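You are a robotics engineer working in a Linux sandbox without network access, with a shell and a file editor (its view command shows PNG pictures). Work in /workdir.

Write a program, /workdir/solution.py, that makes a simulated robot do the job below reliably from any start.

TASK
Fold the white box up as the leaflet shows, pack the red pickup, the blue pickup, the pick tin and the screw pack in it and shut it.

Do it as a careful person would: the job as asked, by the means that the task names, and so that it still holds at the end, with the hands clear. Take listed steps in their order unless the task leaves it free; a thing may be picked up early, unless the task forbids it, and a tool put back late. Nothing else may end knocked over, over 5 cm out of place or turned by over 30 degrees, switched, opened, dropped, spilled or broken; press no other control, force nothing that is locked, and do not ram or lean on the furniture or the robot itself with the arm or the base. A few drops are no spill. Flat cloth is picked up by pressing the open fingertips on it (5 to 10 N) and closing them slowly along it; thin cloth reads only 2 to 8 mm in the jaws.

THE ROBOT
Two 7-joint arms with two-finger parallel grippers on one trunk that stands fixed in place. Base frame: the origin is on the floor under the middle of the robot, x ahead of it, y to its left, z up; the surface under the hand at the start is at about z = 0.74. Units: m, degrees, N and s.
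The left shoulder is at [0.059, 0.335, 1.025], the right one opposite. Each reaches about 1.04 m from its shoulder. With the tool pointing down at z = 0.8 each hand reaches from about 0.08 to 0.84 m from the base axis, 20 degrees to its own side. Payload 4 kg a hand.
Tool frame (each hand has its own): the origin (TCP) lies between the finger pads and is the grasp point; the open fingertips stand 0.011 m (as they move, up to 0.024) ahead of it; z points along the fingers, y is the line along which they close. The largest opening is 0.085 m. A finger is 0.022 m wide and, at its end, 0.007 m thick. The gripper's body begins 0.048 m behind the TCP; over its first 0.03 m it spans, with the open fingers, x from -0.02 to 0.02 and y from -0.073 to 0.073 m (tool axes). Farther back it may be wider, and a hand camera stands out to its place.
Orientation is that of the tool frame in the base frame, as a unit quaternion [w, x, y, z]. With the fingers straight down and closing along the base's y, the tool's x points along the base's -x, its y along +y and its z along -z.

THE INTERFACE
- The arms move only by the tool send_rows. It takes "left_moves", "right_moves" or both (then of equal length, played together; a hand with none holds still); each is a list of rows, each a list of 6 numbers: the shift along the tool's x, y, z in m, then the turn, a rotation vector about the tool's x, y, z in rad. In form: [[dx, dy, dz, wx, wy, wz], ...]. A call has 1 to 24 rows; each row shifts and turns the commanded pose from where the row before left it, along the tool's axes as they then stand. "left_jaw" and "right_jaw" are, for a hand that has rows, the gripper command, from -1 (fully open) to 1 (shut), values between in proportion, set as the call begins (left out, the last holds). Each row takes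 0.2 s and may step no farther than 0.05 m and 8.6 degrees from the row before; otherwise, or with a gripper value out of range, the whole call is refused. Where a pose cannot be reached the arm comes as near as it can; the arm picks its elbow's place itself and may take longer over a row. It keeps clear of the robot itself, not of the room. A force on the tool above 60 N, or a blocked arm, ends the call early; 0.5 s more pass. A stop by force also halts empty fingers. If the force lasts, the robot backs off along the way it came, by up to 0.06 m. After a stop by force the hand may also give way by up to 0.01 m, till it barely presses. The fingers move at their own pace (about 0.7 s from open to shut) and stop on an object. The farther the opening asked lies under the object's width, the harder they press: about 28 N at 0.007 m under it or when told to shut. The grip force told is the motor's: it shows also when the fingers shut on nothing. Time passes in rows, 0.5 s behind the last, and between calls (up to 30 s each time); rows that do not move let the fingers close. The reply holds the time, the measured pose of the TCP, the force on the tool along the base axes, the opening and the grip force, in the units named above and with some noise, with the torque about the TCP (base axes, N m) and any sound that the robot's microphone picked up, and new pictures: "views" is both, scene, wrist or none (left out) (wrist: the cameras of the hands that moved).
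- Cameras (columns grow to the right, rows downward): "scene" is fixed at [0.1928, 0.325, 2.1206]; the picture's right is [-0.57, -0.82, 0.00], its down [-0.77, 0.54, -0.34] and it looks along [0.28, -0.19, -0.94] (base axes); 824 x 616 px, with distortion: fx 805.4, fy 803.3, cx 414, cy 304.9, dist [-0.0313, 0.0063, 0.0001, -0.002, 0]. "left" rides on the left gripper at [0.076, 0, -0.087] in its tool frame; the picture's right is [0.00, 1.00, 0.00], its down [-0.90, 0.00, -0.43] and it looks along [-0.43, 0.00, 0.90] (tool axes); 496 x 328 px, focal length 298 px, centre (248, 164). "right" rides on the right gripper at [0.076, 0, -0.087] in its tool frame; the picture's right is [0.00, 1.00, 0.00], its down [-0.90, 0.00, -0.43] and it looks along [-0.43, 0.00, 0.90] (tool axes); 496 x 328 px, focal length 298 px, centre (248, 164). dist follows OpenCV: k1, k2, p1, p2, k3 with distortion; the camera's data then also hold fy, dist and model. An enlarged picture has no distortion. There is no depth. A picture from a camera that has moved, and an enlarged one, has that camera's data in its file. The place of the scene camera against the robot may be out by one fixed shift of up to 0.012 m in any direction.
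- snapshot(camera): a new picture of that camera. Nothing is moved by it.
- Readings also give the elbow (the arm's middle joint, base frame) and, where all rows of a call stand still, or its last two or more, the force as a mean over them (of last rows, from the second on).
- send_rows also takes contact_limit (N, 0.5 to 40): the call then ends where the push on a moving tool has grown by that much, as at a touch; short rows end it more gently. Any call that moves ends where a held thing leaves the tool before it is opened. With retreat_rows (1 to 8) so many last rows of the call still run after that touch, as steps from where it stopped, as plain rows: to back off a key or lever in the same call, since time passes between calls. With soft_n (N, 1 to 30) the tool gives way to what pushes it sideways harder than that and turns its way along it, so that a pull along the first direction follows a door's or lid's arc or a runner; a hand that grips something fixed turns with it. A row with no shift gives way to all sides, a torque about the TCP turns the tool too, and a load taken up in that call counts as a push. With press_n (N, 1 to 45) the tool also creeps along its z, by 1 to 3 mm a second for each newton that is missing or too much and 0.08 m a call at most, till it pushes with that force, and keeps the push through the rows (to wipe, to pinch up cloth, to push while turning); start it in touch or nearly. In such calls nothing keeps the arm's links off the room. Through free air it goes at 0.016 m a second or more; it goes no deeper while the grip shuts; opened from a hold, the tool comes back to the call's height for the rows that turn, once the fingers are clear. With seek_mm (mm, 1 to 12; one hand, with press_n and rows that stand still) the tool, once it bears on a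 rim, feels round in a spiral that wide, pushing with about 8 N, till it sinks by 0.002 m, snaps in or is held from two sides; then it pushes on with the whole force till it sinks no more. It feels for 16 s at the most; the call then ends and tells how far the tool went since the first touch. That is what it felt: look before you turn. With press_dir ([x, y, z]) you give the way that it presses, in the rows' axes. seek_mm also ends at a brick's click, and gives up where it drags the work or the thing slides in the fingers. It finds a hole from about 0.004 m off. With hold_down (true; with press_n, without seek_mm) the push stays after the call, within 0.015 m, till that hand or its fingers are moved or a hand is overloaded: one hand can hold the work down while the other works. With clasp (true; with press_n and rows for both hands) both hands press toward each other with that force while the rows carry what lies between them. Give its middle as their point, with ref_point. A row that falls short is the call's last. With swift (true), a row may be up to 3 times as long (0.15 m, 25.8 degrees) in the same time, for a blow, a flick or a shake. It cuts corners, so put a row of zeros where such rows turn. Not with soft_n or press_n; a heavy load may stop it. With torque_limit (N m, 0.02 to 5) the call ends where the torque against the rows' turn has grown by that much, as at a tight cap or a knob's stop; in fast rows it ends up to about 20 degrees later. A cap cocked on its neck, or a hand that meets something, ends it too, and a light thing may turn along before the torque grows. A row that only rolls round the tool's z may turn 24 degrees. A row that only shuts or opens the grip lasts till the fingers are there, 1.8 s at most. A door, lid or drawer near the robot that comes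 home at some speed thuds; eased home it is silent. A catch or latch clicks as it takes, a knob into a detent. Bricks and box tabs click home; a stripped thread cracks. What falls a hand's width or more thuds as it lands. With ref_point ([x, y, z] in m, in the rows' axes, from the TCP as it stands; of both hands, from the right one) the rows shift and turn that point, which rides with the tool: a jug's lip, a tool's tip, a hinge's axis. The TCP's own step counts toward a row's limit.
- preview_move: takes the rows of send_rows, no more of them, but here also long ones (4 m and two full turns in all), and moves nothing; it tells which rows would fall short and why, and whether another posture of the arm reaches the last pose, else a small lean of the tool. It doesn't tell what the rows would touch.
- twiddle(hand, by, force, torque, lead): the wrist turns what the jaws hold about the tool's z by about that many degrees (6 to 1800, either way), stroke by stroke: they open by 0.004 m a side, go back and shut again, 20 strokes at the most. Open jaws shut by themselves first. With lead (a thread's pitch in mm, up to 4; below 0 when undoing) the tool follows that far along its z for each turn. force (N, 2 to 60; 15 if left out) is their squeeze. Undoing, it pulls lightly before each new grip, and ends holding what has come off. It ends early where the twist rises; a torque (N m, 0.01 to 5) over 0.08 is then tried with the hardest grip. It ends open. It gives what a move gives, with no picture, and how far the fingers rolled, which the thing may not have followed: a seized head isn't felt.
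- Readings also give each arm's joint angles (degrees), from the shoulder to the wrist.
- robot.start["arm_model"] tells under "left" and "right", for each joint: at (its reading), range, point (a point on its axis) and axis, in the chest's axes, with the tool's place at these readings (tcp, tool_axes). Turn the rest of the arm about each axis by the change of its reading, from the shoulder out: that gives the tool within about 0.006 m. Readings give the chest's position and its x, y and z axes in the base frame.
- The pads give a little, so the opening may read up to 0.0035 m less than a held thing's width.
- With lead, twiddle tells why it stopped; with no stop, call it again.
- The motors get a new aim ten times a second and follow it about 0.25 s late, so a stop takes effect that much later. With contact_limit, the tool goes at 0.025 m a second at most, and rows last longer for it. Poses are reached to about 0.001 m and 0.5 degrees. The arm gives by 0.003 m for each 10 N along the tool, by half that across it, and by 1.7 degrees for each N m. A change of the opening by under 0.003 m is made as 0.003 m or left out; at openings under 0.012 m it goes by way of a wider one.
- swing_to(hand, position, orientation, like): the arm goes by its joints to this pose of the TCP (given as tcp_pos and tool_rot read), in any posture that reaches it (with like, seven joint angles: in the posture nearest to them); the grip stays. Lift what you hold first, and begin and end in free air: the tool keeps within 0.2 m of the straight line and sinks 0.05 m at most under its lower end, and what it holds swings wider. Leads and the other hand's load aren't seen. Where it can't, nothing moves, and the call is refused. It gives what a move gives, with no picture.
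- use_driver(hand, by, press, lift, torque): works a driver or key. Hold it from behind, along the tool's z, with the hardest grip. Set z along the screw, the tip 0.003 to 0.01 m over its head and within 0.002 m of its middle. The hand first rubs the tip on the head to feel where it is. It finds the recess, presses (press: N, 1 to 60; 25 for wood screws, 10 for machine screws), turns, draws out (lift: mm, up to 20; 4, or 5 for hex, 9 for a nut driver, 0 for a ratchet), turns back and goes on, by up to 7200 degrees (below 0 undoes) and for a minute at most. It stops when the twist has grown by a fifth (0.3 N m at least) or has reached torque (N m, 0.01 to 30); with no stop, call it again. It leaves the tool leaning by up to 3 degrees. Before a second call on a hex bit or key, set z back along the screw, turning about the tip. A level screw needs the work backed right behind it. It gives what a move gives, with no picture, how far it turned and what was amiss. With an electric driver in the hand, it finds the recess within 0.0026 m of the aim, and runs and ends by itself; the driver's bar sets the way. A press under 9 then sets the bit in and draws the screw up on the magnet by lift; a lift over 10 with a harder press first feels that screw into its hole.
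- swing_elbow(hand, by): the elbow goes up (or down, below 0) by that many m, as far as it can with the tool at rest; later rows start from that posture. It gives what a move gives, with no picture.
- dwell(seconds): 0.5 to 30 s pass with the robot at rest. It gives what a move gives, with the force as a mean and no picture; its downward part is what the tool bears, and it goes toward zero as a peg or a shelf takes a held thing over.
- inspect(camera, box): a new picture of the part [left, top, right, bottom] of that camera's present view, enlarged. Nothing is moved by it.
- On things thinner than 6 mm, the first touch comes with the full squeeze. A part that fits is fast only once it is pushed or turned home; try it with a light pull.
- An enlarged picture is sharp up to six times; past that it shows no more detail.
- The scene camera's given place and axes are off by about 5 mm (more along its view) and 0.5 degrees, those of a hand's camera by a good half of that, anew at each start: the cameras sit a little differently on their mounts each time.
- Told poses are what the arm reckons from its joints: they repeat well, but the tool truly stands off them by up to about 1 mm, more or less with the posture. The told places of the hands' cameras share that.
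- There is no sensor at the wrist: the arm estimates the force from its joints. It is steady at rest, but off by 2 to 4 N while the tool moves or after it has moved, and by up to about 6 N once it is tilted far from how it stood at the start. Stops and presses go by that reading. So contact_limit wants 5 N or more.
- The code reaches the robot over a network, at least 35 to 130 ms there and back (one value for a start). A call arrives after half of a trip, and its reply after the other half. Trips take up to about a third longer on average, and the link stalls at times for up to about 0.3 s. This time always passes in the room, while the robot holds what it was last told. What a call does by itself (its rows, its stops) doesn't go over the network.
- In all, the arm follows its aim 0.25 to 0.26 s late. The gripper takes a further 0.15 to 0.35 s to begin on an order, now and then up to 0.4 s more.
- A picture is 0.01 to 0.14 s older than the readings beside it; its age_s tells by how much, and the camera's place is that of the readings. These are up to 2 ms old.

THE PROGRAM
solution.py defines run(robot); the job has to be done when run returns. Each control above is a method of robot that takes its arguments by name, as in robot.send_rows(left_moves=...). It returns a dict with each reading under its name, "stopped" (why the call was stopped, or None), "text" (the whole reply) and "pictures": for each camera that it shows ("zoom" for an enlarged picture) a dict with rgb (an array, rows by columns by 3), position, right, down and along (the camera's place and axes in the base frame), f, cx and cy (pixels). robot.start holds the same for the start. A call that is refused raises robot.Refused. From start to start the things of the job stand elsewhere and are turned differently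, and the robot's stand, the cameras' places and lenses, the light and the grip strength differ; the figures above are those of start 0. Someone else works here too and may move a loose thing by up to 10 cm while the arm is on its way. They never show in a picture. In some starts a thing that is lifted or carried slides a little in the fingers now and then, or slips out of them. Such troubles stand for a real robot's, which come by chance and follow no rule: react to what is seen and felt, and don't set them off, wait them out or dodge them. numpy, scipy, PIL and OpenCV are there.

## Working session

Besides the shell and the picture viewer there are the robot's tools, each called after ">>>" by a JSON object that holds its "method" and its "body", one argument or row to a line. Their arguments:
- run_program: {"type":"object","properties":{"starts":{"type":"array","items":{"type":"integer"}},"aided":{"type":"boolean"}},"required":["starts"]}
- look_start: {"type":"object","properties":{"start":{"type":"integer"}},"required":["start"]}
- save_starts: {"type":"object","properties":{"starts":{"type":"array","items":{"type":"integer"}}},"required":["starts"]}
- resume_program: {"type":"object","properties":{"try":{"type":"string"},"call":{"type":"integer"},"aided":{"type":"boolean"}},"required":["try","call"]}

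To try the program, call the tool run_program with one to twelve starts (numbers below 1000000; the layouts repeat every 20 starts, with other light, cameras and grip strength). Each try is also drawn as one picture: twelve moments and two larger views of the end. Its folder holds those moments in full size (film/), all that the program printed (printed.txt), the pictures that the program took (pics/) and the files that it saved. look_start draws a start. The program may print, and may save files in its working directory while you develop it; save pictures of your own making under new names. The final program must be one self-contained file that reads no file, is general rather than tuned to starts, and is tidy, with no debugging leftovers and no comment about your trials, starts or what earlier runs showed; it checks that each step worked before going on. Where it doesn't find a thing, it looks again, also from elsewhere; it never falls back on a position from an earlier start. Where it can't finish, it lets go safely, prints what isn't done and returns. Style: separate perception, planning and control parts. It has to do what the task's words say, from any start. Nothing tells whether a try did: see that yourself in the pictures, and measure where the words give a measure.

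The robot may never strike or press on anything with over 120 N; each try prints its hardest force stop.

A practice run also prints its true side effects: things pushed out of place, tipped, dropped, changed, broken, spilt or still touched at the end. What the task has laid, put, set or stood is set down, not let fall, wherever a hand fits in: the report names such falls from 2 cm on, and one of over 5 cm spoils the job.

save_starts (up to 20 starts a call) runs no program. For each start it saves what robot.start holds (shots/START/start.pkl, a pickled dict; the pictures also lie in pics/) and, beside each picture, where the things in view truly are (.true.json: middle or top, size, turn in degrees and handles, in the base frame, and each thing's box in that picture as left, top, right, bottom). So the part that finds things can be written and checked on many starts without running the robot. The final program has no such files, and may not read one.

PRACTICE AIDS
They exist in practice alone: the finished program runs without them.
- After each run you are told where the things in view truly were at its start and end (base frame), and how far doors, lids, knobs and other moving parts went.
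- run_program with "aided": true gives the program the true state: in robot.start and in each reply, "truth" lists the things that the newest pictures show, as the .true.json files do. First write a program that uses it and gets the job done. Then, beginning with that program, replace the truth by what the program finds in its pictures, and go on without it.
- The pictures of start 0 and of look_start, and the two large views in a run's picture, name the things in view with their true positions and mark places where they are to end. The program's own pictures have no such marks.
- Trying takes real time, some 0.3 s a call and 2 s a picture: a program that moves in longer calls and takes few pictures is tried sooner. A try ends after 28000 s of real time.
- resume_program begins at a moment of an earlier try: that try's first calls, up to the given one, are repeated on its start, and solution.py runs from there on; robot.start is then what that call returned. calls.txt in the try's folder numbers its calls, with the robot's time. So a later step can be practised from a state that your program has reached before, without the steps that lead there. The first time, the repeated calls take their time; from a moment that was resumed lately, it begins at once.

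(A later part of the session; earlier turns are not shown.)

```bash
cd /workdir; wc -l src/*.py; cat mk; cat dev/x1.py
```

```text
  124 src/aid.py
  249 src/p0_models.py
  434 src/p1_perception.py
  455 src/p2_planning.py
  186 src/p3_control.py
  466 src/p4_job.py
 1914 total
#!/usr/bin/env python3
"""mk [truth] [last=N] [from=RUN:STEP] [at=RUN:CALL exp=FILE] [final]"""
import sys,glob,pickle,zlib,base64,py_compile,os
os.chdir('/workdir'); a=dict((x.split('=')+[1])[:2] for x in sys.argv[1:])
s=''.join(open(f).read() for f in sorted(glob.glob('src/p*.py')))
def rundir(r):
    r,_,k=r.partition('.'); return sorted(glob.glob(f'runs/{r}_start{k or "*"}'))[0]
if 'final' not in a:
    first,res,n0=0,'None',0
    if 'from' in a or 'at' in a:
        r,first=a.get('from',a.get('at')).split(':'); d=rundir(r)
        if 'at' in a:
            n0=int(first); first,dyn=pickle.load(open(f'{d}/calls.pkl','rb'))[n0]; _,st=pickle.load(open(f'{d}/state{first}.pkl','rb')); st=st[:2]+pickle.loads(dyn)
        else: n0,st=pickle.load(open(f'{d}/state{first}.pkl','rb'))
        print('resume',os.path.basename(d),'call',n0)
        res=f"__import__('pickle').loads(__import__('zlib').decompress(__import__('base64').b64decode({base64.b64encode(zlib.compress(pickle.dumps(st)))!r})))"
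    s+=f"\nTRUTH={'truth' in a}; FIRST={first}; LAST={a.get('last',99)}; N0={n0}; EXPERIMENT=None\nRESUME={res}\n"+open('src/aid.py').read()
    if 'exp' in a: s+='\n'+open(a['exp']).read()+'\nEXPERIMENT=experiment\n'
open('solution.py','w').write(s); py_compile.compile('solution.py',doraise=True)
def experiment(self):
    arms=self.arms; X=shift(x=20)
    arms.move({'right': X@roll_pinch(SHUT, 14, 0)}, step=3)
    arms.lift_off('left')
    P=lambda z: shift(x=12)@ridge_presser(z)
    arms.move({'left':[shift(y=80)@P(80),P(66)]},step=25)
    for z in (52,47,42,38,34):
        arms.move({'left':P(z)},step=3)
        if arms.clicks: break
    arms.move({'left':P(70),'right': X@roll_pinch(SHUT, 22, 0)},step=6)
    arms.grip('right',40)
    arms.move({'left':shift(y=80)@P(80),'right': tool((0, -73, 75), attitude())}, step=20)
```

```bash
cd /workdir; cat src/p0_models.py src/p2_planning.py
```

```text
"""Fold the white mailer box as its leaflet shows, pack four things in it and shut it.

Lengths are in mm and angles in degrees. The bench frame is the robot's base frame raised to the
bench top. The box frame has its origin on the bench under the middle of the box's floor, with X
away from the robot and Y toward the lid.
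"""
import re
from collections import namedtuple

import cv2
import numpy as np
from scipy.optimize import least_squares
from scipy.spatial.transform import Rotation

inv = np.linalg.inv
norm = np.linalg.norm


class Trouble(Exception):
    """A step of the job could not be done."""


# --------------------------------------------------------------------------------------------
# Geometry
# --------------------------------------------------------------------------------------------

def sind(angle):
    return np.sin(np.radians(angle))


def cosd(angle):
    return np.cos(np.radians(angle))


def unit(vector):
    return np.asarray(vector, float) / norm(vector)


def wrapped(angle, period=360):
    return (angle + period / 2) % period - period / 2


def rot(axis, angle):
    return cv2.Rodrigues(unit(axis) * np.radians(angle))[0]


def rx(angle):
    return rot((1, 0, 0), angle)


def ry(angle):
    return rot((0, 1, 0), angle)


def rz(angle):
    return rot((0, 0, 1), angle)


def pose(rotation=np.eye(3), point=(0, 0, 0)):
    matrix = np.eye(4)
    matrix[:3, :3] = rotation
    matrix[:3, 3] = point
    return matrix


def shift(x=0, y=0, z=0):
    return pose(point=(x, y, z))


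def level_pose(x, y, yaw):
    return pose(rz(yaw), (x, y, 0))


def yaw_of(frame):
    return np.degrees(np.arctan2(frame[1, 0], frame[0, 0]))


def apply(frame, points):
    return np.asarray(points, float) @ frame[:3, :3].T + frame[:3, 3]


def turn(point, axis, angle):
    """The rigid motion about the line through point along axis."""
    rotation = rot(axis, angle)
    return pose(rotation, np.asarray(point, float) - rotation @ point)


def difference(start, end):
    """Shift and rotation vector (rad) from start to end, in the axes of start."""
    step = inv(start) @ end
    return step[:3, 3], Rotation.from_matrix(step[:3, :3]).as_rotvec()


# --------------------------------------------------------------------------------------------
# Models: the grippers, the box and the things to pack
# --------------------------------------------------------------------------------------------

HANDS = ('left', 'right')
OTHER = {'left': 'right', 'right': 'left'}
BENCH_HEIGHT = 740.0
FULL_OPENING = 85.3
TIP = 24.0            # from the TCP to the end of the shut fingers
HALF_FINGER = 11.0    # half a finger's width
WRIST = 309.0         # from the TCP back to the middle of the wrist
CAMERA_PLACE = np.array([76.0, 0.0, -87.0])
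CAMERA_PITCH = 25.5
DOWN = np.diag([-1.0, 1.0, -1.0])


def tip_length(opening):
    """The fingertips draw back on an arc as they open."""
    return TIP - 0.94 * (56.8 - np.sqrt(57 ** 2 - (opening / 2 - 5) ** 2))


def attitude(spin=0, lean=0, toward=0):
    """Fingers down, spun about the vertical, with the wrist leaning to the azimuth `toward`."""
    return rot((-sind(toward), cosd(toward), 0), lean) @ rz(spin) @ DOWN


def tool(point, rotation, opening=0, offset=(0, 0), depth=0):
    """The TCP pose that puts a point of the fingers at `point`.

    That point lies `depth` behind the fingertips, and `offset` from the tool's axis.
    """
    return pose(rotation, point - rotation @ (*offset, tip_length(opening) - depth))


def gripper_blocks(opening):
    """The gripper, its camera and the wrist as blocks in the tool frame: (block, axis, low/high)."""
    half, end = opening / 2, tip_length(opening)
    knuckle = max(60, 30 + half)
    return np.array([
        (-11, 11, half, half + 11.5, end - 40, end), (-11, 11, -half - 11.5, -half, end - 40, end),
        (-13.5, 13.5, half, half + 30, -48, end - 40), (-13.5, 13.5, -half - 30, -half, -48, end - 40),
        (-19, 19, -knuckle, knuckle, -70, -48), (-19, 19, -40, 40, -96, -70),
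        (-35, 35, -35, 35, -200, -96), (-44, 44, -44, 44, -350, -200),
        (64, 98, -12, 12, -116, -84), (35, 82, -45, 45, -161, -136), (-55, -32, -12, 12, -119, -81),
    ], float).reshape(-1, 3, 2)


def gripper_skin(opening, spacing=14):
    """Points all over the gripper's surface, in the tool frame."""
    skin = []
    for block in gripper_blocks(opening):
        ticks = [np.linspace(low, high, int((high - low) / spacing) + 2) for low, high in block]
        grid = np.stack(np.meshgrid(*ticks), -1).reshape(-1, 3)
        skin.append(grid[((grid == block[:, 0]) | (grid == block[:, 1])).sum(1) >= 2])
    return np.concatenate(skin)


Panel = namedtuple('Panel', 'parent pivot axis outline cuts')
HALF_CARD = 1.5
SIDE_HINGE, SIDE_HEIGHT, EAR_HINGE, WING_HINGE = 86.5, 48.5, 73.2, 81.5
FRONT_HINGE, TOP_HINGE, INNER_HINGE, INNER_EDGE = -76.5, -124.7, -131.7, -176.5
BACK_HINGE, LID_HINGE, FLAP_HINGE, FLAP_EDGE = 76.6, 124.9, 267.8, 307.0
ENDS = {'near': -1, 'far': 1}


def blank_panels():
    """The panels of the flat blank, parents first. `cuts` are the free edges of each."""
    def mirrored(line):
        return [(-x, y) for x, y in line[::-1]]

    def across(parent, y, way, half, open_end=False):
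        cuts = [half + mirrored(half)] if open_end else [half, mirrored(half)]
        return Panel(parent, (0, y, HALF_CARD), (way, 0, 0), half + mirrored(half), cuts)

    base = [(SIDE_HINGE, FRONT_HINGE), (SIDE_HINGE, BACK_HINGE)]
    slot = [(30, -72), (30, -67.2), (66.5, -67.2), (66.5, -72), (30, -72)]
    panels = {
        'base': Panel(None, None, None, base + mirrored(base), [slot, mirrored(slot)]),
        'front': across('base', FRONT_HINGE, -1, [(88, FRONT_HINGE), (88, TOP_HINGE)]),
        'top': across('front', TOP_HINGE, -1, [(84.5, TOP_HINGE), (84, INNER_HINGE)]),
        'inner': across('top', INNER_HINGE, -1, [(84, INNER_HINGE), (81.5, INNER_EDGE), (64.5, INNER_EDGE),
                                                 (64.5, -179.5), (31.5, -179.5), (31.5, INNER_EDGE)], True),
        'back': across('base', BACK_HINGE, 1, [(87, BACK_HINGE), (87, LID_HINGE)]),
        'lid': across('back', LID_HINGE, 1, [(82.5, LID_HINGE), (82.5, FLAP_HINGE)])._replace(cuts=[]),
        'flap': across('lid', FLAP_HINGE, 1, [(77.5, FLAP_HINGE), (66.5, FLAP_EDGE)], True),
    }
    for end, sign in ENDS.items():
        def here(line):
            return [(sign * x, y) for x, y in line]

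        edge = SIDE_HINGE + SIDE_HEIGHT
        side = here([(SIDE_HINGE, -EAR_HINGE), (edge, -EAR_HINGE), (edge, EAR_HINGE), (SIDE_HINGE, EAR_HINGE)])
        wing = here([(82.5, 131), (92, 134), (98, 138), (106, 148), (114, 162), (121.5, 176), (121.5, 246), (82.5, 261)])
        panels[f'{end}_side'] = Panel('base', (sign * SIDE_HINGE, 0, HALF_CARD), (0, -sign, 0), side, [side[1:3]])
        panels[f'{end}_wing'] = Panel('lid', (sign * WING_HINGE, 0, HALF_CARD), (0, -sign, 0), wing, [wing])
        for name, way, length in (('front', -1, 132.5), ('back', 1, 128.5)):
            ear = here([(90, way * EAR_HINGE), (90, way * length), (124, way * length),
                        (133.5, way * (length - 19.5)), (133.5, way * EAR_HINGE)])
            panels[f'{end}_{name}_ear'] = Panel(f'{end}_side', (0, way * EAR_HINGE, HALF_CARD), (way, 0, 0), ear, [ear])
    return panels


PANELS = blank_panels()


def folded(name, **angles):
    """Where a panel goes, from the flat blank to the box frame, with the hinges at these angles."""
    panel = PANELS[name]
    if panel.parent is None:
        return np.eye(4)
    return folded(panel.parent, **angles) @ turn(panel.pivot, panel.axis, angles.get(name, 0))


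def lineage(name):
    """The hinges between the box's floor and a panel."""
    return [] if name == 'base' else [name] + lineage(PANELS[name].parent)


class Carton:
    """What is known of the box: its pose on the bench and the angle of every hinge."""

    def __init__(self, frame):
        self.frame = frame
        self.angles = {name: 0.0 for name in PANELS if name != 'base'}

    def places(self, **changed):
        """Where each panel goes, from the flat blank to the bench."""
        angles, places = {**self.angles, **changed}, {'base': self.frame}
        for name in self.angles:
            panel = PANELS[name]
            places[name] = places[panel.parent] @ turn(panel.pivot, panel.axis, angles[name])
        return places


Kind = namedtuple('Kind', 'colour length width height place')
ITEMS = {   # in packing order; `place` is x, y and yaw in the box frame
    'pick tin': Kind('gold', 48, 48, 19, (48, 29, 0)),
    'screw pack': Kind('green', 60, 36, 19, (45, -28, -90)),
    'red pickup': Kind('red', 89, 38, 21, (-27, 30, 0)),
    'blue pickup': Kind('blue', 89, 38, 21, (-27, -27, 0)),
}
LABEL_RADIUS = 16.5   # of the tin's lid


def item_outline(name):
    kind = ITEMS[name]
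    if kind.length == kind.width:
        around = np.arange(0, 360, 30)
        return np.c_[cosd(around), sind(around)] * kind.width / 2
    return np.array([(1, 1), (-1, 1), (-1, -1), (1, -1)]) * (kind.length / 2, kind.width / 2)


def raised(points, z=0.0):
    points = np.asarray(points, float)
    return np.concatenate([points, np.full(points.shape[:-1] + (1,), z)], -1)


# --------------------------------------------------------------------------------------------
# Planning: where the box and the things go
# --------------------------------------------------------------------------------------------

SHOULDERS = {'left': np.array([59.0, 335.0, 285.0]), 'right': np.array([59.0, -335.0, 285.0])}
LEAST_STRETCH, MOST_STRETCH = 262.0, 718.0
HOME_POSTURE = np.array([15.0, 15.0, 0.0, 85.0, 0.0, 80.0, 160.0])


def stretch(hand, frame):
    """The distance from the shoulder to the wrist with the tool at this pose."""
    return norm(apply(frame, (0, 0, -WRIST)) - SHOULDERS[hand])


def strain(hand, frame):
    """By how much a pose lies outside the arm's easy reach."""
    distance = stretch(hand, frame)
    return max(0, distance - MOST_STRETCH, LEAST_STRETCH - distance)


class ArmModel:
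    """The joints of one arm, in the bench frame."""

    def __init__(self, start, hand):
        model = start['arm_model'][hand]
        chest = pose(np.transpose(start['chest axes']), np.array(start['chest position']) * 1000 - (0, 0, BENCH_HEIGHT))
        self.points = apply(chest, np.array(model['point']) * 1000)
        self.axes = np.array(model['axis']) @ chest[:3, :3].T
        self.rest = np.array(model['at'])
        self.limits = np.array(model['range']).T + [[4], [-4]]
        self.tool = chest @ pose(np.transpose(model['tool_axes']), np.array(model['tcp']) * 1000)

    def tool_at(self, joints):
        frame = np.eye(4)
        for point, axis, angle in zip(self.points, self.axes, joints - self.rest):
            frame = frame @ turn(point, axis, angle)
        return frame @ self.tool

    def upright_posture(self, goal, joints):
        """Joint angles near these that reach the goal with the elbow straight up."""
        def errors(trial):
            way, swing = difference(goal, self.tool_at(trial))
            return np.r_[way, 300 * swing, 0.1 * trial[2]]

        return least_squares(errors, np.clip(joints, *self.limits + [[1], [-1]]), bounds=self.limits, max_nfev=40).x


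def hand_gap(first, first_opening, second, second_opening):
    """The least distance between the two grippers; below 0 they overlap."""
    if norm(apply(first, (0, 0, -160)) - apply(second, (0, 0, -160))) > 420:
        return 50.0
    gaps = []
    for frame, own, other in ((inv(second) @ first, first_opening, second_opening),
                              (inv(first) @ second, second_opening, first_opening)):
        points, blocks = apply(frame, gripper_skin(own))[:, None], gripper_blocks(other)
        outside = np.maximum(blocks[:, :, 0] - points, points - blocks[:, :, 1])
        gaps.append(np.where(outside.max(2) > 0, norm(np.maximum(outside, 0), axis=2), outside.max(2)).min())
    return min(gaps)


def patch(x0, x1, y0, y1):
    return np.array([(x0, y0), (x1, y0), (x1, y1), (x0, y1)], float)


def rim(polygons, spacing=12):
    """Points along the edges of these polygons."""
    return raised(np.concatenate([np.linspace(a, b, int(norm(b - a) / spacing) + 2) for polygon in map(np.array, polygons)
                                  for a, b in zip(polygon, np.roll(polygon, -1, 0))]))


BLANK_RIM = rim([panel.outline for panel in PANELS.values()])
FINGER_LANES = rim([patch(130, 174, -25, 25), patch(-174, -130, -25, 25), patch(-16, 16, -210, -170)])
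TRAY_RIM = rim([patch(-88, 88, -78, 78)])
LID_RIM = rim([PANELS[name].outline for name in ('back', 'near_wing', 'far_wing', 'flap')])


def slide_path(start, end, pivot=(0, 60, 0), steps=6):
    """Poses of the box as it slides over the bench, turning about `pivot`."""
    swing = wrapped(yaw_of(end) - yaw_of(start))
    path = []
    for share in np.linspace(0, 1, steps + 1):
        rotation = rz(yaw_of(start) + share * swing)
        point = (1 - share) * apply(start, pivot) + share * apply(end, pivot)
        path.append(pose(rotation, point - rotation @ pivot))
    return path


def item_distance(name, frame):
    return BENCH.distance(BENCH.drawn([apply(frame, raised(item_outline(name)))]))


def swept_by_blank(start, site):
    return np.concatenate([apply(frame, BLANK_RIM) for frame in slide_path(start, site)[1:]] + [apply(site, FINGER_LANES)])


def choose_folding_site(bench, blank, items):
    """Where to fold the tray, square to the robot, and which things lie in the way to it."""
    distances = {name: item_distance(name, frame) for name, frame in items.items()}
    farthest = [side_sweep(-1, 0, [147])[0], roll_pinch(*ROLL_PINCHES[2]), roll_path()[-1]]
    options = []
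    for x in np.arange(bench.front + 150, bench.front + 230, 8):
        for y in blank[1, 3] + np.arange(-120, 61, 10):
            site = level_pose(x, y, 0)
            swept = swept_by_blank(blank, site)
            room = BENCH.at(bench.room, swept)
            leeway = np.minimum(BENCH.at(bench.room, apply(blank, BLANK_RIM)), 8)
            slid, lanes = room[:-len(FINGER_LANES)].reshape(-1, len(BLANK_RIM)), room[-len(FINGER_LANES):]
            in_way = [name for name in items if BENCH.at(distances[name], swept).min() < 9]
            cost = (0.4 * norm(site[:2, 3] - blank[:2, 3]) + 60 * len(in_way)
                    + 30 * np.maximum(leeway - slid, 0).max() + 8 * max(0, 16 - lanes.min())
                    + 20 * sum(strain('right', site @ frame) for frame in farthest)
                    + 5 * max(0, y + 430 - bench.wall) + 1.5 * max(0, y - 215) + 0.5 * max(0, 420 - x))
            options.append((cost, site, in_way))
    return min(options, key=lambda option: option[0])[1:]


def choose_packing_site(bench, tray, items):
    """Where the finished tray slides to, so that both hands have room and reach for the rest."""
    distances = [item_distance(name, frame) for name, frame in items.items()]
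< truncated lines 370-374 >
...0)],
    }
    options = []
    for x in tray[0, 3] + np.arange(-80, 81, 10):
        for y in tray[1, 3] + np.arange(-140, 1, 10):
            site = level_pose(x, y, 0)
            walls, lid = apply(site, TRAY_RIM), apply(site, LID_RIM)
            cost = (0.2 * norm(site[:2, 3] - tray[:2, 3]) + 0.3 * abs(x - 470) + 0.3 * max(0, y - 120)
                    + 10 * max(0, bench.front + 94 - x) + 3 * max(0, y + 490 - bench.wall)
                    + 5 * max(0, 30 - BENCH.at(bench.room, walls).min())
                    + 10 * max(0, 12 - BENCH.at(bench.room, lid).min())
                    + 3 * max(0, 10 - BENCH.at(bench.headroom, apply(site, far_room)).min())
                    + sum(6 * max(0, 42 - BENCH.at(d, walls).min()) + 10 * max(0, 12 - BENCH.at(d, lid).min()) for d in distances)
                    + 15 * sum(max(strain(hand, site @ frame) for frame in extremes[hand]) for hand in HANDS))
            options.append((cost, site))
    return min(options, key=lambda option: option[0])[1]


def choose_parking(bench, name, grasp, items, keep_clear):
    """A free spot for a held thing, near where it was, where the right hand can take it again upright."""
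    taken = BENCH.distance(BENCH.drawn([cv2.convexHull(points[:, :2].astype(np.float32))[:, 0] for points in keep_clear]))
    room = np.minimum(bench.room, taken - 15)
    for other, frame in items.items():
        if other != name:
            room = np.minimum(room, item_distance(other, frame))
    kind = ITEMS[name]
    outline, fingers = rim([item_outline(name)]), rim([patch(-14, 14, -kind.width / 2 - 22, kind.width / 2 + 22)])
    reach = norm(BENCH.points - SHOULDERS['right'][:2], axis=2)
    usable = (reach > 300) & (reach < 680) & (BENCH.points[..., 0] > bench.front + 50) & (room > 28)
    options = []
    for spot in BENCH.points[::3, ::3][usable[::3, ::3]]:
        for swing in (0, -30, 30, -60, 60, -90, 90):
            frame = level_pose(*spot, yaw_of(grasp.item) + swing)
            points, target = apply(frame, outline), grasp_pose(name, grasp, frame, roll=False)
            cost = (0.2 * norm(spot - grasp.item[:2, 3]) + 0.15 * abs(swing) + 8 * max(0, 22 - BENCH.at(room, points).min())
                    + 8 * max(0, 12 - BENCH.at(room, apply(frame, fingers)).min())
                    + 2 * max(0, 70 - BENCH.at(bench.headroom, points).min())
                    + 10 * strain('right', shift(z=40) @ target) + wrist_cost(frame, target))
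            options.append((cost, frame))
    if not options:
        raise Trouble(f'there is no free spot for the {name}')
    return min(options, key=lambda option: option[0])[1]


Grasp = namedtuple('Grasp', 'item rotation pitch opening')
GRASP_HEIGHT = 4.0


def grasp_pose(name, grasp, frame, roll=True):
    """The tool's pose for a thing at `frame`. Once gripped, the thing lies square between the pads."""
    rotation = grasp.rotation if roll else ry(grasp.pitch) @ DOWN
    lowest = HALF_FINGER * abs(rotation[2, 0]) + (grasp.opening / 2 + 7) * abs(rotation[2, 1])
    return frame @ tool((0, 0, GRASP_HEIGHT + lowest), rotation, ITEMS[name].width)


def choose_grasp(name, frame, obstacles):
    """How the right hand takes a thing across its width; `obstacles` are (distance map, height) pairs.

    The tool stays upright unless reach or room call for a lean.
    """
    kind = ITEMS[name]
    turns = range(0, 360, 30) if kind.length == kind.width else (0, 180)
    options = []
    for opening in (kind.width + 22, kind.width + 12):
        skin = gripper_skin(opening, 10)
        for spin in turns:
            item = frame @ pose(rz(spin))
            for pitch in (0, -12, 12, -24, 24, -36, 36):
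                for roll in (0, -6, 6, -12, 12):
                    grasp = Grasp(item, ry(pitch) @ rx(roll) @ DOWN, pitch, opening)
                    target = grasp_pose(name, grasp, item)
                    points = apply(target, skin)
                    room = min([BENCH.at(distance, points[points[:, 2] < height]).min() for distance, height in obstacles])
                    cost = (40 * bool(pitch or roll) + abs(pitch) + 5 * abs(roll) + 20 * strain('right', shift(z=35) @ target)
                            + 20 * max(0, 7 - room) + (kind.width + 22 - opening) + wrist_cost(item, target))
                    options.append((cost, grasp))
    return min(options, key=lambda option: option[0])[1]


def wrist_cost(item, target):
    """How much to avoid a grasp because it winds the right wrist up."""
    return 5 * max(0, 35 - abs(wrapped(yaw_of(item) - bearing('right', target)))) + 0.03 * abs(wrapped(yaw_of(item) + 60))


def bearing(hand, frame):
    """The direction from the shoulder to the wrist; with this spin the last joint is at its limit."""
    x, y, _ = apply(frame, (0, 0, -WRIST)) - SHOULDERS[hand]
    return np.degrees(np.arctan2(y, x))


# --------------------------------------------------------------------------------------------
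# Planning: tool paths
# --------------------------------------------------------------------------------------------

def blend(start, end, share):
    """A pose between two others, with the fingertip on a straight line."""
    rotation = start[:3, :3] @ Rotation.from_rotvec(difference(start, end)[1] * share).as_matrix()
    return tool((1 - share) * apply(start, (0, 0, TIP)) + share * apply(end, (0, 0, TIP)), rotation)


def spin_of(hand, frame):
    """The tool's spin in the bench frame, counted so that the last joint never passes its limit."""
    axis = np.cross(frame[:3, 2], (0, 0, -1))
    upright = frame[:3, :3]
    if norm(axis) > 1e-6:
        upright = rot(axis, np.degrees(np.arctan2(norm(axis), -frame[2, 2]))) @ upright
    spin = np.degrees(np.arctan2(-upright[1, 0], -upright[0, 0]))
    return (spin + 30) % 360 - 30 if hand == 'left' else (spin - bearing(hand, frame)) % 360 - 360 + bearing(hand, frame)


def transit(hand, start, goal, height):
    """Up till the fingertip is at `height`, across, and down to the goal; in the bench frame."""
    tips = [apply(frame, (0, 0, TIP))[2] for frame in (start, goal)]
    height = max(height, min(tips))
    above_start, above_goal = (shift(z=max(0, height - z)) @ frame for z, frame in zip(tips, (start, goal)))
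    spin = spin_of(hand, goal) - spin_of(hand, start)
    unspun = above_goal @ pose(rz(spin))
    across = [blend(above_start, unspun, share) @ pose(rz(-spin * share)) for share in (0.25, 0.5, 0.75, 1)]
    return [above_start, *across, goal]


def look_pose(target, distance, spin, tilt=0):
    """The tool's pose with its camera aimed at `target`, `tilt` off the vertical."""
    camera = rz(spin) @ ry(-tilt)
    rotation = camera @ ry(CAMERA_PITCH) @ DOWN
    return pose(rotation, np.asarray(target, float) + camera @ (0, 0, distance) - rotation @ CAMERA_PLACE)


def backed_off(frame, distance):
    return frame @ shift(z=-distance)


def finger_reach(rotation, direction):
    """How far the end of the shut fingers stands out from their tip along a direction."""
    corners = [(x, y * half, -back) for x in (-HALF_FINGER, HALF_FINGER) for y in (-1, 1)
               for half, back in ((7, 0), (11.5, 5), (11.5, 20))]
    return (np.array(corners) @ rotation.T @ direction).max()


HOLD_ATTITUDE = {'left': attitude(90, 40, 90), 'right': attitude(-90, 40, -90)}
HOLD_HEIGHT = 9.5


def hold_pose(hand, spot, above=0):
    """Shut fingers that lean to their own side and touch the box's floor."""
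    return tool((*spot, HOLD_HEIGHT + above), HOLD_ATTITUDE[hand])


DRAGGERS = {'left': ((0, 250, 0), attitude(90, 8, -150)), 'right': ((0, -100, 0), HOLD_ATTITUDE['right'])}


def drag_pose(hand, blank, above):
    """Shut fingers over one end of the flat blank, in the bench frame."""
    spot, rotation = DRAGGERS[hand]
    return tool(apply(blank, spot) + (0, 0, 2 * HALF_CARD + finger_reach(rotation, (0, 0, -1)) + above), rotation)


def side_finger(sign, x, z):
    return tool((sign * x, 0, z), attitude())


def side_arc(sign, edge, z, angle, squeeze):
    """The finger, pressed `squeeze` into the flat side's edge, lifts it by friction."""
    radius = SIDE_HEIGHT - squeeze
    return side_finger(sign, edge - SIDE_HEIGHT + radius * cosd(angle), z + radius * sind(angle))


def side_sweep(sign, z, angles):
    """The finger gets under the raised side and sweeps it over, well past upright."""
    path = []
    for angle in angles:
        x = SIDE_HINGE + HALF_CARD * sind(angle) + HALF_FINGER
        if angle < 90:
            x += SIDE_HEIGHT * cosd(angle) - np.interp(angle, (15, 40, 80), (10, 8, 0))
            height = max(z + 2, HALF_CARD + SIDE_HEIGHT * sind(angle) - 13)
        else:
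            x += 36 * cosd(angle)
            height = HALF_CARD + 36 * sind(angle) - HALF_CARD * cosd(angle)
        path.append(side_finger(sign, x, height))
    return path


def ear_finger(name, side_angle, angle, rotation, gap=0):
    """The fingertip on the outer face of an ear that stands at `angle`."""
    end, part, _ = name.split('_')
    frame = folded(name, **{f'{end}_side': side_angle, name: angle})
    way = 1 if part == 'back' else -1
    inward = frame[:3, 2]
    point = apply(frame, (ENDS[end] * (SIDE_HINGE + 27), way * (EAR_HINGE + 40), HALF_CARD))
    return tool(point - inward * (HALF_CARD + gap + finger_reach(rotation, inward)), rotation)


def front_arc(z, angle, squeeze):
    """The upright finger on the edge of the inner wall, at an angle about the front wall's hinge."""
    radius = FRONT_HINGE - INNER_EDGE - squeeze
    return tool((0, FRONT_HINGE - HALF_FINGER - radius * cosd(angle), z + radius * sind(angle)), attitude(-90))


def front_finger(y, z, lean):
    """The leading corner of a finger that leans away from the box."""
    return tool((0, y, z), attitude(-90, lean, -90), offset=(HALF_FINGER, 0))


def front_sweep(angle, lean, radius=83):
    return front_finger(FRONT_HINGE - radius * cosd(angle), HALF_CARD + radius * sind(angle), lean)


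def roller(y, z, opening, lean=0):
    """The end of the inner finger of the open gripper."""
    return tool((-20, y, z), attitude(0, lean, -90), opening, (0, opening / 2 + 3.5), 3.5)


ROLL_OPENING = 46
ROLL_STAGES = (   # angles of the front wall, its top and the inner wall; the finger's place on the inner wall; its lean
    (48, 24, 3, 39, 25), (60, 30, 5, 39, 25), (72, 34, 6, 39, 20), (80, 38, 8, 39, 15), (88, 40, 8, 39, 10),
    (88, 55, 12, 39, 5), (88, 70, 14, 38, 0), (88, 80, 14, 37, 0), (88, 85, 22, 36, 0), (88, 85, 34, 36, 0),
    (88, 85, 46, 35, 0))


def roll_path():
    """One finger raises the front wall and rolls the inner wall over the ears."""
    path = []
    for front, top, inner, along, lean in ROLL_STAGES:
        _, y, z = apply(folded('inner', front=front, top=top, inner=inner), (0, INNER_HINGE - along, HALF_CARD - 5))
        path.append(roller(y - 1.5, z, ROLL_OPENING, lean))
    return path


ROLL_PINCHES = (   # opening, height and lean; as the hand rights itself, the inner finger lifts the tabs over the floor
    (36, 26, -4), (28, 22, -8), (22, 20, -12), (18, 22, -9), (14, 24, -6), (0, 25, -3), (0, 25, 0))


def roll_pinch(opening, z, lean):
    """The fingers on both faces of the doubled front wall."""
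    opening = max(opening, 12)
    return roller(FRONT_HINGE + opening + 0.4 * lean, z, opening, lean)


def ridge_presser(z):
    """The lowest corner of the left hand's shut fingers on top of the doubled wall, beside the right hand."""
    return tool((66, -74, z), attitude(180, 35, 70), offset=(HALF_FINGER, -7))


TRAY_GRIP = tool((-SIDE_HINGE, -6, 23), attitude(-90, 41, -90))
SCOOP_OPENING = 50
PINCHES = {   # where the left hand pinches each of the lid's flaps from its top edge: x, y, depth, skew
    'near_wing': (-107, 251.5, 20, 10), 'far_wing': (107, 251.5, 20, -10), 'flap': (20, FLAP_EDGE, 24, 0)}


def pinch_pose(name, share=1.0):
    """The pinch in the frame of the flat blank, with that share of its skew."""
    x, y, depth, skew = PINCHES[name]
    return tool((x, y, HALF_CARD), rz(skew * share) @ rx(90), depth=depth)


def tray_tilt(back, tilt):
    """The tray tipped on its front edge to lift a flat lid off the bench; it sinks back as the lid rises."""
    return turn((0, FRONT_HINGE - HALF_CARD, 0), (1, 0, 0), tilt * np.clip((50 - back) / 35, 0, 1))


def scoop_pose(name, back, tilt, gap=0):
    """The open left hand with its rear finger behind the top edge of the lid."""
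    x, y, depth, _ = PINCHES[name]
    edge = apply(tray_tilt(back, tilt) @ folded('back', back=back), (x, y, HALF_CARD))
    rotation = rx(max(back, 70)) @ pinch_pose(name, np.clip(back / 70, 0, 1))[:3, :3]
    return tool(edge + (0, gap, 0), rotation, offset=(0, -SCOOP_OPENING / 2), depth=depth)


def lid_frame(swing):
    """The lid, swung by so much from lying flat: first with the back wall, then on its own hinge."""
    return folded('lid', back=min(swing, 90), lid=max(swing - 90, 0))


LID_OPENING = 75


def lid_raiser(swing, gap=0):
    """The left hand's near finger behind the top edge of the lid."""
    if swing <= 90:
        point = apply(lid_frame(swing), (47, FLAP_HINGE + HALF_CARD, 0)) + (0, gap, -15)
    else:
        point = apply(lid_frame(swing), (47, 254, 0))
    return tool(point, attitude(270), LID_OPENING, (-HALF_FINGER, -LID_OPENING / 2))


def lid_clasp(swing, x):
    """The left hand with one finger on the lid and the other on the far wing, at `x`."""
    on_lid = apply(lid_frame(swing), (0, 252, 0))
    span = apply(lid_frame(swing), (0, 234, 29.5)) - on_lid
    span[0] = np.sqrt(LID_OPENING ** 2 - span @ span)
    on_lid[0] = x - span[0]
    across = unit(span)
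    ahead = unit(across * across[2] - (0, 0, 1))
    return tool(on_lid, np.c_[np.cross(across, ahead), across, ahead], LID_OPENING, (-HALF_FINGER, -LID_OPENING / 2))


def wing_finger(swing, x):
    """The right hand's fingertip on the near wing, at `-x`."""
    return tool(apply(lid_frame(swing), (-x, 228, 26.5)), ry(-12) @ attitude(0, 25, -90), offset=(-HALF_FINGER, 0))


def front_stop(y, z=22):
    return tool((0, y, z), attitude(-90, 30, -90), offset=(HALF_FINGER, 0))


def back_stop(y, z=25):
    return tool((0, y, z), attitude(270, 15, 90), offset=(-HALF_FINGER, 0))


def on_flap(angle):
    """A point on the outer face of the tuck flap, in the frame of the flat lid."""
    return apply(folded('flap', flap=angle), (0, FLAP_HINGE + 23, 0))


TUCK_ANGLE = 113
TUCK_SPAN = on_flap(TUCK_ANGLE) - (0, FLAP_HINGE - 30, 0)
TUCK_OPENING = norm(TUCK_SPAN)


def tucker(swing, flap):
    """The right hand astride the flap's fold: one finger bends the flap in, the other lies on the lid."""
    across = unit(TUCK_SPAN)
    ahead = np.cross((-1, 0, 0), across)
    way = np.sign(ahead[2])
    rotation = np.c_[(-1, 0, 0), way * across, way * ahead]
    return lid_frame(swing) @ tool(on_flap(flap), rotation, TUCK_OPENING, (0, way * TUCK_OPENING / 2))


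def lid_presser(swing, gap=0):
    return tool(apply(lid_frame(swing), (0, 252, -gap)), attitude(-90, 20, -90), offset=(-HALF_FINGER, 0))
```

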